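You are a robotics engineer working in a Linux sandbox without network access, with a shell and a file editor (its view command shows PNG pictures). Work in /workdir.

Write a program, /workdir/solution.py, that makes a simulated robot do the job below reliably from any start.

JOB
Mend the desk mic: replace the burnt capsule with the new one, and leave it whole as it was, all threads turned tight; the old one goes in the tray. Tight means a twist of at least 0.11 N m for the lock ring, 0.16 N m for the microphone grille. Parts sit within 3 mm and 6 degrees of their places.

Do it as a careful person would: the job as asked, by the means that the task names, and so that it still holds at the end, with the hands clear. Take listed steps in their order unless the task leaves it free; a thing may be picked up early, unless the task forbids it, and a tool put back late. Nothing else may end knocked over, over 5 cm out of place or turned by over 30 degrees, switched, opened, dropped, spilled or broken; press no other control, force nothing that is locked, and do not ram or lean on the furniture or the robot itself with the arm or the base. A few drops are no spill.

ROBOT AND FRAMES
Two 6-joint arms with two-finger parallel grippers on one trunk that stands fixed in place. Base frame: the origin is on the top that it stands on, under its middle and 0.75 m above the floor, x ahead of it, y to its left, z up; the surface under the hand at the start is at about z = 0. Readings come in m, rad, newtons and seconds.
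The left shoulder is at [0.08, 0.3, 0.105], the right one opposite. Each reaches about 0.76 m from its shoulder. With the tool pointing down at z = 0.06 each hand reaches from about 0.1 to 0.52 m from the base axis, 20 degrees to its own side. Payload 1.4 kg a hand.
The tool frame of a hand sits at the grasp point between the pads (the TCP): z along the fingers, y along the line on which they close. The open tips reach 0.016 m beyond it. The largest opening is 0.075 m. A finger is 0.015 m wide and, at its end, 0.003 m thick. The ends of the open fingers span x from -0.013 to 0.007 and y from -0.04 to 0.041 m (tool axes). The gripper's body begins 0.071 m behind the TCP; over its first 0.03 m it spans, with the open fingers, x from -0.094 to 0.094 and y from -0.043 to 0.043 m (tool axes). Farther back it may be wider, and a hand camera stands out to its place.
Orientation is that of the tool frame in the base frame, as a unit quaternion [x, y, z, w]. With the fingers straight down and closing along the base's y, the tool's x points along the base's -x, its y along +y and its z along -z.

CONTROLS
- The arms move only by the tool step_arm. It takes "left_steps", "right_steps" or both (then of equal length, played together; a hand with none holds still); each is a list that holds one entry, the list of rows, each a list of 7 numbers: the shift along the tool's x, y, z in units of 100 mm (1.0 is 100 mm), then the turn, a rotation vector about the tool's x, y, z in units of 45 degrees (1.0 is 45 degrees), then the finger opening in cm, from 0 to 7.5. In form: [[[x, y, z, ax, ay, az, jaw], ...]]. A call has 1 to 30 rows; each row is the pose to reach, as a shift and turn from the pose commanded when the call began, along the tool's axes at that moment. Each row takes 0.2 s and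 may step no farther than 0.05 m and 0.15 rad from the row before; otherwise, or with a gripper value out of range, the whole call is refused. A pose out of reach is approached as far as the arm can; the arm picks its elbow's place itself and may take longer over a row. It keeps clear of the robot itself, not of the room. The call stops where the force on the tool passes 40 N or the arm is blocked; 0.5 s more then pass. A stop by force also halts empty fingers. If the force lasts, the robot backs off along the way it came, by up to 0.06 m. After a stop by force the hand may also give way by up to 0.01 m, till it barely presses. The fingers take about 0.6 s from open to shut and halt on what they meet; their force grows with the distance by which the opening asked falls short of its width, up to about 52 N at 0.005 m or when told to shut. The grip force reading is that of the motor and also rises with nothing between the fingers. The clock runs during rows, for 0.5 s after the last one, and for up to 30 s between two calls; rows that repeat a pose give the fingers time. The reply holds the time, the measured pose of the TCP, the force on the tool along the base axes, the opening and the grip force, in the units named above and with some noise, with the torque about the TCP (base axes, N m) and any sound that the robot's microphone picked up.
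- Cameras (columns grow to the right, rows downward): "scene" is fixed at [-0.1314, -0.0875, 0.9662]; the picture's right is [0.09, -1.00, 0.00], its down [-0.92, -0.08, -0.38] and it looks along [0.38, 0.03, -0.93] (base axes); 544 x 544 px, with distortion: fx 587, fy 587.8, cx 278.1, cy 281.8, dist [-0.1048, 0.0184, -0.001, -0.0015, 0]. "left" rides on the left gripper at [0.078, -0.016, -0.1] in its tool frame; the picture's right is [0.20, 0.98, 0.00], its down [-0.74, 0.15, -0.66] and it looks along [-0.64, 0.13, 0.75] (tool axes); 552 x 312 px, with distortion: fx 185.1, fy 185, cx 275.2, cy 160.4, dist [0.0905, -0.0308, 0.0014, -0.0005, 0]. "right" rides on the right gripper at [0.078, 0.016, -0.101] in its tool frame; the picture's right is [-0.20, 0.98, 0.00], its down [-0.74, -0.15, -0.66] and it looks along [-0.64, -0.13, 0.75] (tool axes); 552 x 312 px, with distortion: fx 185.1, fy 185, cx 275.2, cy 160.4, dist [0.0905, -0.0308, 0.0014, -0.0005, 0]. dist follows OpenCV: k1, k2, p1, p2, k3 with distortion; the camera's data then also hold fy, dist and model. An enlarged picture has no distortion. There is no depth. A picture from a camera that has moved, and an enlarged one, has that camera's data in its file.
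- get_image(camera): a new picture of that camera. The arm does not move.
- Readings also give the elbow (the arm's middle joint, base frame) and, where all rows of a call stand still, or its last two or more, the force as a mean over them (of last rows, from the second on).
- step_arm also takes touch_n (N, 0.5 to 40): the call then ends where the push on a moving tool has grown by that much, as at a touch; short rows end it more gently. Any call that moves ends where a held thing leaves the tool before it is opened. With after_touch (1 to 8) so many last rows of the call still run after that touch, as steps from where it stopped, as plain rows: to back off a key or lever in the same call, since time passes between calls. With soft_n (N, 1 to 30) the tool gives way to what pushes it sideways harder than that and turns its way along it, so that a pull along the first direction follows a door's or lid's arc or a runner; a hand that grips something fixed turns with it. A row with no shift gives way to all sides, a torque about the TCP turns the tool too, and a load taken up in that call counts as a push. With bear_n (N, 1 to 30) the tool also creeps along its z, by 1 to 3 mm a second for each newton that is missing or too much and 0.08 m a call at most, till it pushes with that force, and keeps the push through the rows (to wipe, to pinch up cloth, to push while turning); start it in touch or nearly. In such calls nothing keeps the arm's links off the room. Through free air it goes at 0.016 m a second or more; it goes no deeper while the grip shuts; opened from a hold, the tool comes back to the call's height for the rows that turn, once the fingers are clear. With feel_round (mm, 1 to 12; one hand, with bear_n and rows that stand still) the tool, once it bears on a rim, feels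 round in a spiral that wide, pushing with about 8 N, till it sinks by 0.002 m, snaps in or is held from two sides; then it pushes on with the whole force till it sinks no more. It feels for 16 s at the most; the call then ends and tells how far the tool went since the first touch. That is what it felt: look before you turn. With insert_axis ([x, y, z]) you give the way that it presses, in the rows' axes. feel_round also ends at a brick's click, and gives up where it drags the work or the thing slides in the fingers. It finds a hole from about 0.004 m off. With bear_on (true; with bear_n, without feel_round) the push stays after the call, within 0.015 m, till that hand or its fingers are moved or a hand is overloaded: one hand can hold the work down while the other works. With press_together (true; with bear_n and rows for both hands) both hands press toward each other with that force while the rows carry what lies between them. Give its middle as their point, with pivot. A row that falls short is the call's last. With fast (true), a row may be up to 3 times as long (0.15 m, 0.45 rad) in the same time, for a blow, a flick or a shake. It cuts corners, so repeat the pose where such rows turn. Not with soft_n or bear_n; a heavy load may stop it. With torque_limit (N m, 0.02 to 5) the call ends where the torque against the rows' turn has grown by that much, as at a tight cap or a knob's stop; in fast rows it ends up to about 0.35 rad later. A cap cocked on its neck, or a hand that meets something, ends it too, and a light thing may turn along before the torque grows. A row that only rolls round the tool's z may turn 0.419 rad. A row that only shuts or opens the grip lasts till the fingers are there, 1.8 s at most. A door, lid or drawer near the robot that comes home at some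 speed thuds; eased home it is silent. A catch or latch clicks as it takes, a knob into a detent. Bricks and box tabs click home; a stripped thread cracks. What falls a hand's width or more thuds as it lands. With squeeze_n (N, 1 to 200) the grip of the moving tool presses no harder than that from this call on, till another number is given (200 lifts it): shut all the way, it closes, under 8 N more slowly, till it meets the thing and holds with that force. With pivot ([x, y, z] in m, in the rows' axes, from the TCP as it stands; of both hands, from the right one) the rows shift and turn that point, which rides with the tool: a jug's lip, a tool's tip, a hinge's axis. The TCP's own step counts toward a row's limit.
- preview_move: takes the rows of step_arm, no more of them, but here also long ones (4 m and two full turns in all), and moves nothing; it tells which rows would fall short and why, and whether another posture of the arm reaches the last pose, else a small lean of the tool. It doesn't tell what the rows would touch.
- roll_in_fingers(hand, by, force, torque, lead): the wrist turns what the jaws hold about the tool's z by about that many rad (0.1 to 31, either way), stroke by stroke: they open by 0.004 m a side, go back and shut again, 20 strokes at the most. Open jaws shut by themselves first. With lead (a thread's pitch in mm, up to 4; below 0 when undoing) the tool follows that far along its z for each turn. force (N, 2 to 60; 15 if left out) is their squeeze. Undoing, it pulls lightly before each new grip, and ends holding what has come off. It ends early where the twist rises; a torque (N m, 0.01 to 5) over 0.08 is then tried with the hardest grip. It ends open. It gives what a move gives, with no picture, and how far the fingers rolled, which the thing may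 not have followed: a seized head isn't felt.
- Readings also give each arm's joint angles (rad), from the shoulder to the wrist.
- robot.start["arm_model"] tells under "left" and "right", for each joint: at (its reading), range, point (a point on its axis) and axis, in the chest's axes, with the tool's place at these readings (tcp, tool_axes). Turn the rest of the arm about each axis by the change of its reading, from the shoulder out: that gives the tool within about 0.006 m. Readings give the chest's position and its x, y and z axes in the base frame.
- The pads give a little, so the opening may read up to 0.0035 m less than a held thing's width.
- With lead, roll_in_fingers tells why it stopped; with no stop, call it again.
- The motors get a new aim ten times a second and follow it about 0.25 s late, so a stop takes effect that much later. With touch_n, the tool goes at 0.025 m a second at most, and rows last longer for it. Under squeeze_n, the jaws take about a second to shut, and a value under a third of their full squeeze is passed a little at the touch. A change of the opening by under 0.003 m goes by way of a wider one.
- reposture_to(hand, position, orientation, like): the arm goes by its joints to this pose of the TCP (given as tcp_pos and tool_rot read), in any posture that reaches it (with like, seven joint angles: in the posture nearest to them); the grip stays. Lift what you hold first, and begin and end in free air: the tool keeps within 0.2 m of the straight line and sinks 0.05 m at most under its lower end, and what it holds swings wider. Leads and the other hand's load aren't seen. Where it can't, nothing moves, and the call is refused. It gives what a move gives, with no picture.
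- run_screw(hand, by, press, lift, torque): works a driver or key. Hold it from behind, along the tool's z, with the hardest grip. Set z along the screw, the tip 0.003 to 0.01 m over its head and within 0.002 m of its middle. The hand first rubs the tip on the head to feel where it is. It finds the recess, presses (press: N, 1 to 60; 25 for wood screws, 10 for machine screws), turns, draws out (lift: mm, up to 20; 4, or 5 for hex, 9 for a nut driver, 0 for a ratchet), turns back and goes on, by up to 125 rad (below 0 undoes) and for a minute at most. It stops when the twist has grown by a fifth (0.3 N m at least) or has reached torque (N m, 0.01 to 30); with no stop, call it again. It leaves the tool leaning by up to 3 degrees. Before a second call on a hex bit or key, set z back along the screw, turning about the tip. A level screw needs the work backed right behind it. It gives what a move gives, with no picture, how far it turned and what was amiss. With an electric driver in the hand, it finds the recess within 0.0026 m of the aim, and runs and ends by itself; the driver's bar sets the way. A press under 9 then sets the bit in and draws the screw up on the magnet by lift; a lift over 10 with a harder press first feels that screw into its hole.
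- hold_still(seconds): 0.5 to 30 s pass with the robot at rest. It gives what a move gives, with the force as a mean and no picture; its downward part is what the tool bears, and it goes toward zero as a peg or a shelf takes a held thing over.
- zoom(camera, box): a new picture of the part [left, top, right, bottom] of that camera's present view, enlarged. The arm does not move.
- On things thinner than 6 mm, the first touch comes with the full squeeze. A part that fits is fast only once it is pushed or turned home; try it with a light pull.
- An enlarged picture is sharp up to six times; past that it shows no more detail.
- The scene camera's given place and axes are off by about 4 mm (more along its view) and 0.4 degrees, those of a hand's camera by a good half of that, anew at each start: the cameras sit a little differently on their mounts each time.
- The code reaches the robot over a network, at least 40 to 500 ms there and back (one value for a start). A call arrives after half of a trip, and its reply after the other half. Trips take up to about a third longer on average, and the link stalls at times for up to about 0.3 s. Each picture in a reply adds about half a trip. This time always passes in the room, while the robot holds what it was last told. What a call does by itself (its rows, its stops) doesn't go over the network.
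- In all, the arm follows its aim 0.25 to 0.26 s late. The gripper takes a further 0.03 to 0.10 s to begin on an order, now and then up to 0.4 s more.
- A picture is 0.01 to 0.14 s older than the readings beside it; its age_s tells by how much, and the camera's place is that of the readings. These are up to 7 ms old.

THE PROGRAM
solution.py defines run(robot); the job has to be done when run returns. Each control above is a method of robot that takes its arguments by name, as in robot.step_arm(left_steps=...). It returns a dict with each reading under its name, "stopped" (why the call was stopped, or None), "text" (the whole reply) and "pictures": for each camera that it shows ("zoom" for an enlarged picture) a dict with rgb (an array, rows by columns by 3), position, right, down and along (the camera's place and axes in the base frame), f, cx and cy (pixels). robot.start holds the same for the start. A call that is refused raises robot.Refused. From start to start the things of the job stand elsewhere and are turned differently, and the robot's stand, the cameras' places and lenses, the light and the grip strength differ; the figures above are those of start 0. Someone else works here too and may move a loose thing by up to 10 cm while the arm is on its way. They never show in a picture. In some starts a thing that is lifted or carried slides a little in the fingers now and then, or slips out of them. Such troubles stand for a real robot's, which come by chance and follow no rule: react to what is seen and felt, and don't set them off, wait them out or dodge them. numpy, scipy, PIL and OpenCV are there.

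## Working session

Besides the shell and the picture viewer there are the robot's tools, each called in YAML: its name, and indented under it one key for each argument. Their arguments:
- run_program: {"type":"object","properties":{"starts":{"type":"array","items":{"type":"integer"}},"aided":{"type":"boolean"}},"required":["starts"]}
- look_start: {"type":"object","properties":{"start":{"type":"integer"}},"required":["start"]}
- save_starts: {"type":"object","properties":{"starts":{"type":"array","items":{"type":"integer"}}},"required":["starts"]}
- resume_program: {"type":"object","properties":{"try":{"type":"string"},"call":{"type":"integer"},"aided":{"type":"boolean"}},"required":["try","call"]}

Start 0 reads:
time_s: 0.0
left_tcp_pos: [0.3987, 0.2943, 0.1197]
left_tool_rot: [-0.001, 1.0, -0.007, -0.003]
left_wrist_force: [-0.6, -0.2, -0.3]
left_torque: [-0.02, -0.01, -0.05]
left_width: 0.075
left_grip_force: 0.1
left_joint angles: [0.009, 0.438, 0.0, 1.309, 1.398, 1.557, 0.012]
left_elbow: [0.1919, 0.299, 0.3441]
right_tcp_pos: [0.3091, -0.295, 0.1234]
right_tool_rot: [0.002, 1.0, 0.006, -0.001]
right_wrist_force: [-0.3, 0.6, 0.6]
right_torque: [0.0, -0.05, 0.04]
right_width: 0.075
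right_grip_force: 0.1
right_joint angles: [0.009, 0.082, 0.0, 1.747, 1.314, 1.559, 0.014]
right_elbow: [0.102, -0.2999, 0.368]
chest position: [-0.0001, 0.0001, 0.1049]
chest axes: [[1.0, 0.0, 0.0], [0.0, 1.0, 0.0], [0.0, 0.0, 1.0]]
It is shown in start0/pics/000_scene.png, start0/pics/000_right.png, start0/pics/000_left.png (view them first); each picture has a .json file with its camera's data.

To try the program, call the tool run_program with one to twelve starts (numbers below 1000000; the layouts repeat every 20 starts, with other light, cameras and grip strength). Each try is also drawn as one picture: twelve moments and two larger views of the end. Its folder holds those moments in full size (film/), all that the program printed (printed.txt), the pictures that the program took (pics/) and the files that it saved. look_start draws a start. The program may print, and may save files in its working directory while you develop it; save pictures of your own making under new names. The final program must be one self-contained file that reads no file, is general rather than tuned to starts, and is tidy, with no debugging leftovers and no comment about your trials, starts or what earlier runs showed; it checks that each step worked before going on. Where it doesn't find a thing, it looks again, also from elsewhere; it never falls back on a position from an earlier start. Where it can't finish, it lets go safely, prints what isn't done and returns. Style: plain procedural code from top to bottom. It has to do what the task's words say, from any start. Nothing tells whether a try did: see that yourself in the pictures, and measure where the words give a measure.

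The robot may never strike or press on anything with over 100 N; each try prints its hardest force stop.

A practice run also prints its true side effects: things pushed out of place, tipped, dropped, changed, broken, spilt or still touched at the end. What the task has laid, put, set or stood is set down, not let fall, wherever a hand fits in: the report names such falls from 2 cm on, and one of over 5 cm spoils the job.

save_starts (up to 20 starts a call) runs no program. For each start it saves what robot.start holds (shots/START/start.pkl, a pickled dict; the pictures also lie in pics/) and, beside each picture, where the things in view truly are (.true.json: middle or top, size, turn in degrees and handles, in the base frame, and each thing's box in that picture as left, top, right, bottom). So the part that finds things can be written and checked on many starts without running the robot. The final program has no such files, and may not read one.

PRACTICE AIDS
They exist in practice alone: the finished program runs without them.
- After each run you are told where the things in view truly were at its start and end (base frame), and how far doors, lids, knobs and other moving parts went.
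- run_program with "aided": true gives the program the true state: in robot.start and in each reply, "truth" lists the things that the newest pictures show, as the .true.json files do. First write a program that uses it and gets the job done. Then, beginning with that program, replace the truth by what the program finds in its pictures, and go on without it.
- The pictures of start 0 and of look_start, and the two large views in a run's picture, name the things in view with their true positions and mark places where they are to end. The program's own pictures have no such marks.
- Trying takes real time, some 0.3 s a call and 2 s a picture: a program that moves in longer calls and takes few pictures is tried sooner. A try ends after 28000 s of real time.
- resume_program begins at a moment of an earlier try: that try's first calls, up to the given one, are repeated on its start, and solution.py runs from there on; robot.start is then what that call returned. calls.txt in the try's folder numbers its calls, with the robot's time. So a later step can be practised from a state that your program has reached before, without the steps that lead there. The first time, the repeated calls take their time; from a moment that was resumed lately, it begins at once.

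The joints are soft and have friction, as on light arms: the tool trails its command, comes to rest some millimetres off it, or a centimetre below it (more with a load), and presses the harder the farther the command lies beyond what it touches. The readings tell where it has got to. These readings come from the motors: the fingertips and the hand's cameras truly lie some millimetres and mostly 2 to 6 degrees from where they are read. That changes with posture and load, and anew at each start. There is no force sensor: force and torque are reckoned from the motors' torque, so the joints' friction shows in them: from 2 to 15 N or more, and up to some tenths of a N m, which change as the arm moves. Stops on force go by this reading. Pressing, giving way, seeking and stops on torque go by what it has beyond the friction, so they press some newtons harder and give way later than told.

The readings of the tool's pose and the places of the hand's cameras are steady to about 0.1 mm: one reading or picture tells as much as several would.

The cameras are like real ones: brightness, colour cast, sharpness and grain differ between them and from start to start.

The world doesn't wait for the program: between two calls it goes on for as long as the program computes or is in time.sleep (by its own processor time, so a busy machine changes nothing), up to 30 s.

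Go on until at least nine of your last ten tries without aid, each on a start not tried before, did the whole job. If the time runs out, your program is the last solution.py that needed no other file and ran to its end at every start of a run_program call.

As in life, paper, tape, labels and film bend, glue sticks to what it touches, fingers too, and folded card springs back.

```bash
cd /workdir; ls -laR . | head -50; cat start0/pics/*.json; nproc; free -g; python3 -V
```

```text
.:
total 16
drwxr-xr-x  4 agent agent 4096 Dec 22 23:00 .
drwxr-xr-x 22 root  root  4096 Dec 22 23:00 ..
drwxr-xr-x  2 agent agent 4096 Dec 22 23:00 pics
drwxr-xr-x  3 agent agent 4096 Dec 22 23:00 start0

./pics:
total 8
drwxr-xr-x 2 agent agent 4096 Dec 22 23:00 .
drwxr-xr-x 4 agent agent 4096 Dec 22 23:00 ..

./start0:
total 12
drwxr-xr-x 3 agent agent 4096 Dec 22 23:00 .
drwxr-xr-x 4 agent agent 4096 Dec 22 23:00 ..
drwxr-xr-x 2 agent agent 4096 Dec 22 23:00 pics

./start0/pics:
total 896
drwxr-xr-x 2 agent agent   4096 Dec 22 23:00 .
drwxr-xr-x 3 agent agent   4096 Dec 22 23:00 ..
-rw-r--r-- 1 agent agent    277 Jan  1  1970 000_left.json
-rw-r--r-- 1 agent agent 284812 Jan  1  1970 000_left.png
-rw-r--r-- 1 agent agent    279 Jan  1  1970 000_right.json
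-rw-r--r-- 1 agent agent 212043 Jan  1  1970 000_right.png
-rw-r--r-- 1 agent agent    278 Jan  1  1970 000_scene.json
-rw-r--r-- 1 agent agent 396023 Jan  1  1970 000_scene.png
{"position": [0.3205, 0.2796, 0.2208], "right": [-0.2055, 0.9786, -0.0121], "down": [0.741, 0.1637, 0.6512], "along": [0.6392, 0.1249, -0.7588], "f": 185.1, "cx": 275.2, "cy": 160.4, "fy": 185.0, "dist": [0.0905, -0.0308, 0.0014, -0.0005, 0], "model": "radial", "age_s": 0.022}{"position": [0.2308, -0.2788, 0.2237], "right": [0.2075, 0.9781, 0.0113], "down": [0.7394, -0.1644, 0.6529], "along": [0.6405, -0.1272, -0.7574], "f": 185.1, "cx": 275.2, "cy": 160.4, "fy": 185.0, "dist": [0.0905, -0.0308, 0.0014, -0.0005, 0], "model": "radial", "age_s": 0.022}{"position": [-0.1314, -0.0875, 0.9662], "right": [0.0908, -0.9959, 0.0], "down": [-0.922, -0.0841, -0.3781], "along": [0.3765, 0.0343, -0.9258], "f": 587.0, "cx": 278.1, "cy": 281.8, "fy": 587.8, "dist": [-0.1048, 0.0184, -0.001, -0.0015, 0], "model": "radial", "age_s": 0.065}2
               total        used        free      shared  buff/cache   available
Mem:               3           0           3           0           0           3
Swap:              0           0           0
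Python 3.13.15
```

View /workdir/start0/pics/000_scene.png

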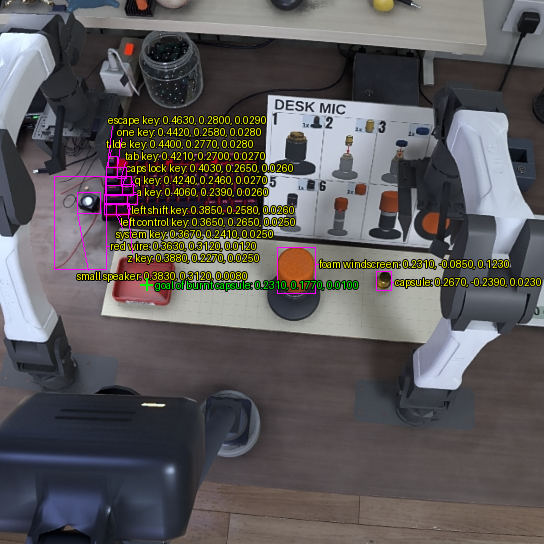

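View /workdir/start0/pics/000_right.png

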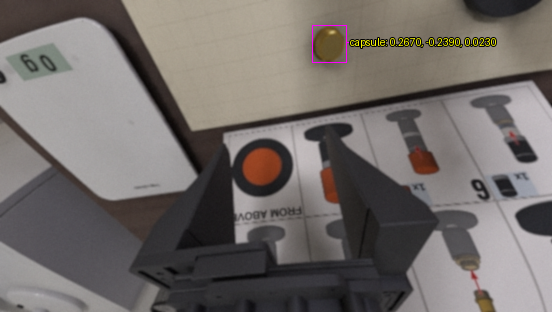

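View /workdir/start0/pics/000_left.png

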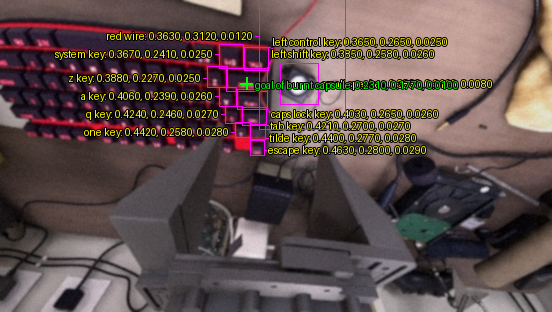

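save_starts:
  starts: [0,1,2,3,4,5,6,7,8,9,10,11,12,13,14,15,16,17,18,19]

```text
shots/0: start.pkl, pics/000_scene.true.json, pics/000_right.true.json, pics/000_left.true.json
shots/1: start.pkl, pics/000_scene.true.json, pics/000_right.true.json, pics/000_left.true.json
shots/2: start.pkl, pics/000_scene.true.json, pics/000_right.true.json, pics/000_left.true.json
shots/3: start.pkl, pics/000_scene.true.json, pics/000_right.true.json, pics/000_left.true.json
shots/4: start.pkl, pics/000_scene.true.json, pics/000_right.true.json, pics/000_left.true.json
shots/5: start.pkl, pics/000_scene.true.json, pics/000_right.true.json, pics/000_left.true.json
shots/6: start.pkl, pics/000_scene.true.json, pics/000_right.true.json, pics/000_left.true.json
shots/7: start.pkl, pics/000_scene.true.json, pics/000_right.true.json, pics/000_left.true.json
shots/8: start.pkl, pics/000_scene.true.json, pics/000_right.true.json, pics/000_left.true.json
shots/9: start.pkl, pics/000_scene.true.json, pics/000_right.true.json, pics/000_left.true.json
shots/10: start.pkl, pics/000_scene.true.json, pics/000_right.true.json, pics/000_left.true.json
shots/11: start.pkl, pics/000_scene.true.json, pics/000_right.true.json, pics/000_left.true.json
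shots/12: start.pkl, pics/000_scene.true.json, pics/000_right.true.json, pics/000_left.true.json
shots/13: start.pkl, pics/000_scene.true.json, pics/000_right.true.json, pics/000_left.true.json
shots/14: start.pkl, pics/000_scene.true.json, pics/000_right.true.json, pics/000_left.true.json
shots/15: start.pkl, pics/000_scene.true.json, pics/000_right.true.json, pics/000_left.true.json
shots/16: start.pkl, pics/000_scene.true.json, pics/000_right.true.json, pics/000_left.true.json
shots/17: start.pkl, pics/000_scene.true.json, pics/000_right.true.json, pics/000_left.true.json
shots/18: start.pkl, pics/000_scene.true.json, pics/000_right.true.json, pics/000_left.true.json
shots/19: start.pkl, pics/000_scene.true.json, pics/000_right.true.json, pics/000_left.true.json
```

```bash
cd /workdir; ls shots/0 shots/0/pics; cat shots/0/pics/000_scene.true.json | head -c 3000; python3 -c "
import pickle
s=pickle.load(open('shots/0/start.pkl','rb'))
for k,v in s.items():
    if k=='pictures':
        for c,p in v.items(): print(c,{a:(b if a!='rgb' else b.shape) for a,b in p.items()})
    else: print(k,v)
"; pip list 2>/dev/null
```

```text
shots/0:
pics
start.pkl

shots/0/pics:
000_left.json
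000_left.png
000_left.true.json
000_right.json
000_right.png
000_right.true.json
000_scene.json
000_scene.png
000_scene.true.json
{"time_s": 0.0, "things": [{"name": "capsule", "centre": [0.267, -0.239, 0.023], "size": [0.027, 0.027, 0.034], "yaw": 43.0, "tilt": 0, "foot_top_z": [0.006, 0.04], "box": [376, 271, 391, 290]}, {"name": "foam windscreen", "centre": [0.231, -0.085, 0.123], "size": [0.058, 0.058, 0.053], "yaw": -90.0, "tilt": 0, "foot_top_z": [0.096, 0.149], "box": [277, 247, 315, 293]}, {"name": "scrap tray", "top": [0.231, 0.177, 0.01], "size": [0.094, 0.074], "yaw": -90.0}, {"name": "caps lock key", "centre": [0.403, 0.265, 0.026], "handles": [[0.403, 0.265, 0.032]], "moves": "slides", "axis": [0.0, 0.0, -1.0], "now": -0.0, "shut_open": [0.0, 0.004], "box": [105, 185, 122, 195]}, {"name": "tab key", "centre": [0.421, 0.27, 0.027], "handles": [[0.421, 0.27, 0.033]], "moves": "slides", "axis": [0.0, 0.0, -1.0], "now": -0.0, "shut_open": [0.0, 0.004], "box": [105, 176, 121, 185]}, {"name": "left shift key", "centre": [0.385, 0.258, 0.026], "handles": [[0.384, 0.258, 0.031]], "moves": "slides", "axis": [0.0, 0.0, -1.0], "now": -0.0, "shut_open": [0.0, 0.004], "box": [104, 194, 127, 204]}, {"name": "tilde key", "centre": [0.44, 0.277, 0.028], "handles": [[0.439, 0.277, 0.034]], "moves": "slides", "axis": [0.0, 0.0, -1.0], "now": -0.0, "shut_open": [0.0, 0.004], "box": [106, 167, 117, 177]}, {"name": "left control key", "centre": [0.365, 0.265, 0.025], "handles": [[0.364, 0.265, 0.031]], "moves": "slides", "axis": [0.0, 0.0, -1.0], "now": -0.0, "shut_open": [0.0, 0.004], "box": [104, 203, 116, 214]}, {"name": "q key", "centre": [0.424, 0.246, 0.027], "handles": [[0.424, 0.246, 0.033]], "moves": "slides", "axis": [0.0, 0.0, -1.0], "now": -0.0, "shut_open": [0.0, 0.004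], "box": [121, 176, 131, 186]}, {"name": "one key", "centre": [0.442, 0.258, 0.028], "handles": [[0.442, 0.258, 0.034]], "moves": "slides", "axis": [0.0, 0.0, -1.0], "now": -0.0, "shut_open": [0.0, 0.004], "box": [117, 167, 126, 178]}, {"name": "a key", "centre": [0.406, 0.239, 0.026], "handles": [[0.406, 0.239, 0.032]], "moves": "slides", "axis": [0.0, 0.0, -1.0], "now": -0.0, "shut_open": [0.0, 0.004], "box": [122, 184, 133, 195]}, {"name": "escape key", "centre": [0.463, 0.28, 0.029], "handles": [[0.463, 0.28, 0.035]], "moves": "slides", "axis": [0.0, 0.0, -1.0], "now": -0.0, "shut_open": [0.0, 0.004], "box": [108, 156, 117, 167]}, {"name": "system key", "centre": [0.367, 0.241, 0.025], "handles": [[0.367, 0.241, 0.031]], "moves": "slides", "axis": [0.0, 0.0, -1.0], "now": -0.0, "shut_open": [0.0, 0.004], "box": [116, 203, 129, 214]}, {"name": "small speaker", "centre": [0.383, 0.312, 0.008], "size": [0.044, 0.031, 0.016], "yaw": -104.0, "tilt": 0, "foot_top_z": [0.0, 0.016], "box": [77, 192, 100, 213]}, {"name": "red wire", "centre": [0.363, 0.312, 0.012], "corners": [[0.439, 0.305, 0.009], [0.401, 0.374, 0.001], [0.246, 0.351, 0.001], [0.261, 0.332, 0.001]], "top_z": 0.034, "box": [54, 176, 106, 269]}, {"name": "z key", "centre": [0.388, 0.227, 0.025], "handles": [[0.388, 0.227, 0.031]], "moves": "sstopped None
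text time_s: 0.0
left_tcp_pos: [0.3987, 0.2943, 0.1197]
left_tool_rot: [-0.001, 1.0, -0.007, -0.003]
left_wrist_force: [-0.6, -0.2, -0.3]
left_torque: [-0.02, -0.01, -0.05]
left_width: 0.075
left_grip_force: 0.1
left_joint angles: [0.009, 0.438, 0.0, 1.309, 1.398, 1.557, 0.012]
left_elbow: [0.1919, 0.299, 0.3441]
right_tcp_pos: [0.3091, -0.295, 0.1234]
right_tool_rot: [0.002, 1.0, 0.006, -0.001]
right_wrist_force: [-0.3, 0.6, 0.6]
right_torque: [0.0, -0.05, 0.04]
right_width: 0.075
right_grip_force: 0.1
right_joint angles: [0.009, 0.082, 0.0, 1.747, 1.314, 1.559, 0.014]
right_elbow: [0.102, -0.2999, 0.368]
chest position: [-0.0001, 0.0001, 0.1049]
chest axes: [[1.0, 0.0, 0.0], [0.0, 1.0, 0.0], [0.0, 0.0, 1.0]]
time_s 0.0
left_tcp_pos [0.3987, 0.2943, 0.1197]
left_tool_rot [-0.001, 1.0, -0.007, -0.003]
left_wrist_force [-0.6, -0.2, -0.3]
left_torque [-0.02, -0.01, -0.05]
left_width 0.075
left_grip_force 0.1
left_joint angles [0.009, 0.438, 0.0, 1.309, 1.398, 1.557, 0.012]
left_elbow [0.1919, 0.299, 0.3441]
right_tcp_pos [0.3091, -0.295, 0.1234]
right_tool_rot [0.002, 1.0, 0.006, -0.001]
right_wrist_force [-0.3, 0.6, 0.6]
right_torque [0.0, -0.05, 0.04]
right_width 0.075
right_grip_force 0.1
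right_joint angles [0.009, 0.082, 0.0, 1.747, 1.314, 1.559, 0.014]
right_elbow [0.102, -0.2999, 0.368]
chest position [-0.0001, 0.0001, 0.1049]
chest axes [[1.0, 0.0, 0.0], [0.0, 1.0, 0.0], [0.0, 0.0, 1.0]]
scene {'position': array([-0.1314, -0.0875,  0.9662]), 'right': array([ 0.0908, -0.9959,  0.    ]), 'down': array([-0.922 , -0.0841, -0.3781]), 'along': array([ 0.3765,  0.0343, -0.9258]), 'f': 587.0, 'cx': 278.1, 'cy': 281.8, 'fy': 587.8, 'dist': array([-0.1048,  0.0184, -0.001 , -0.0015,  0.    ]), 'model': 'radial', 'age_s': 0.065, 'rgb': (544, 544, 3)}
right {'position': array([ 0.2308, -0.2788,  0.2237]), 'right': array([0.2075, 0.9781, 0.0113]), 'down': array([ 0.7394, -0.1644,  0.6529]), 'along': array([ 0.6405, -0.1272, -0.7574]), 'f': 185.1, 'cx': 275.2, 'cy': 160.4, 'fy': 185.0, 'dist': array([ 0.0905, -0.0308,  0.0014, -0.0005,  0.    ]), 'model': 'radial', 'age_s': 0.022, 'rgb': (312, 552, 3)}
left {'position': array([0.3205, 0.2796, 0.2208]), 'right': array([-0.2055,  0.9786, -0.0121]), 'down': array([0.741 , 0.1637, 0.6512]), 'along': array([ 0.6392,  0.1249, -0.7588]), 'f': 185.1, 'cx': 275.2, 'cy': 160.4, 'fy': 185.0, 'dist': array([ 0.0905, -0.0308,  0.0014, -0.0005,  0.    ]), 'model': 'radial', 'age_s': 0.022, 'rgb': (312, 552, 3)}
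arm_model {'left': {'at': [0.0089, 0.43843, 0.0, 1.3097, 1.39766, 1.55753, 0.01134], 'range': [[-2.58309, 3.01942], [-1.53589, 2.05949], [0.0, 0.0], [0.03491, 3.05433], [-1.53589, 1.53589], [0.03491, 3.10669], [-2.05949, 2.05949]], 'point': [[0.06, 0.3, -0.0409], [0.08, 0.2998, 0.0], [0.08, 0.2998, 0.0], [0.1921, 0.2988, 0.2391], [0.4438, 0.2966, 0.2549], [0.483, 0.2963, 0.1807], [0.4433, 0.2961, 0.1456]], 'axis': [[0.0, 0.0, -1.0], [0.0088, 1.0, 0.0], [0.0, 0.0, 0.0], [0.0088, 1.0, 0.0], [0.0088, 1.0, 0.0], [1.0, -0.0088, -0.0043], [0.0044, 0.0133, 0.9999]], 'slides': [False, False, False, False, False, False, False], 'tcp': [0.3987, 0.2943, 0.0148], 'tool_axes': [[-1.0, -0.0025, 0.0044], [-0.0026, 0.9999, -0.0133], [-0.0044, -0.0133, -0.9999]]}, 'right': {'at': [0.00925, 0.08168, 0.0, 1.74742, 1.31458, 1.55875, 0.01396], 'range': [[-2.58309, 3.01942], [-1.53589, 2.05949], [0.0, 0.0], [0.03491, 3.05433], [-1.53589, 1.53589], [0.03491, 3.10669], [-2.05949, 2.05949]], 'point': [[0.06, -0.3, -0.0409], [0.08, -0.2998, 0.0], [0.08, -0.2998, 0.0], [0.1015, -0.2996, 0.2632], [0.3537, -0.2973, 0.2586], [0.3931, -0.2969, 0.1845], [0.3535, -0.2969, 0.1493]], 'axis': [[0.0, 0.0, 1.0], [-0.0092, 1.0, 0.0], [0.0, 0.0, 0.0], [-0.0092, 1.0, 0.0], [-0.0092, 1.0, 0.0], [-1.0, -0.0092, 0.0019], [-0.002, 0.0121, -0.9999]], 'slides': [False, False, False, False, False, False, False], 'tcp': [0.3092, -0.2951, 0.0184], 'tool_axes': [[-1.0, 0.0048, 0.0021], [0.0048, 0.9999, 0.012], [-0.002, 0.0121, -0.9999]]}}
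```

```bash
cd /workdir; mkdir -p dev; python3 -c "
from PIL import Image
for j in range(0,20,6):
    W=Image.new('RGB',(544*3,544*2))
    for i in range(j,min(20,j+6)):
        im=Image.open(f'shots/{i}/pics/000_scene.png'); W.paste(im,(((i-j)%3)*544,((i-j)//3)*544))
    W.save(f'dev/sc{j}.png')
"
```

```text
(no output)
```

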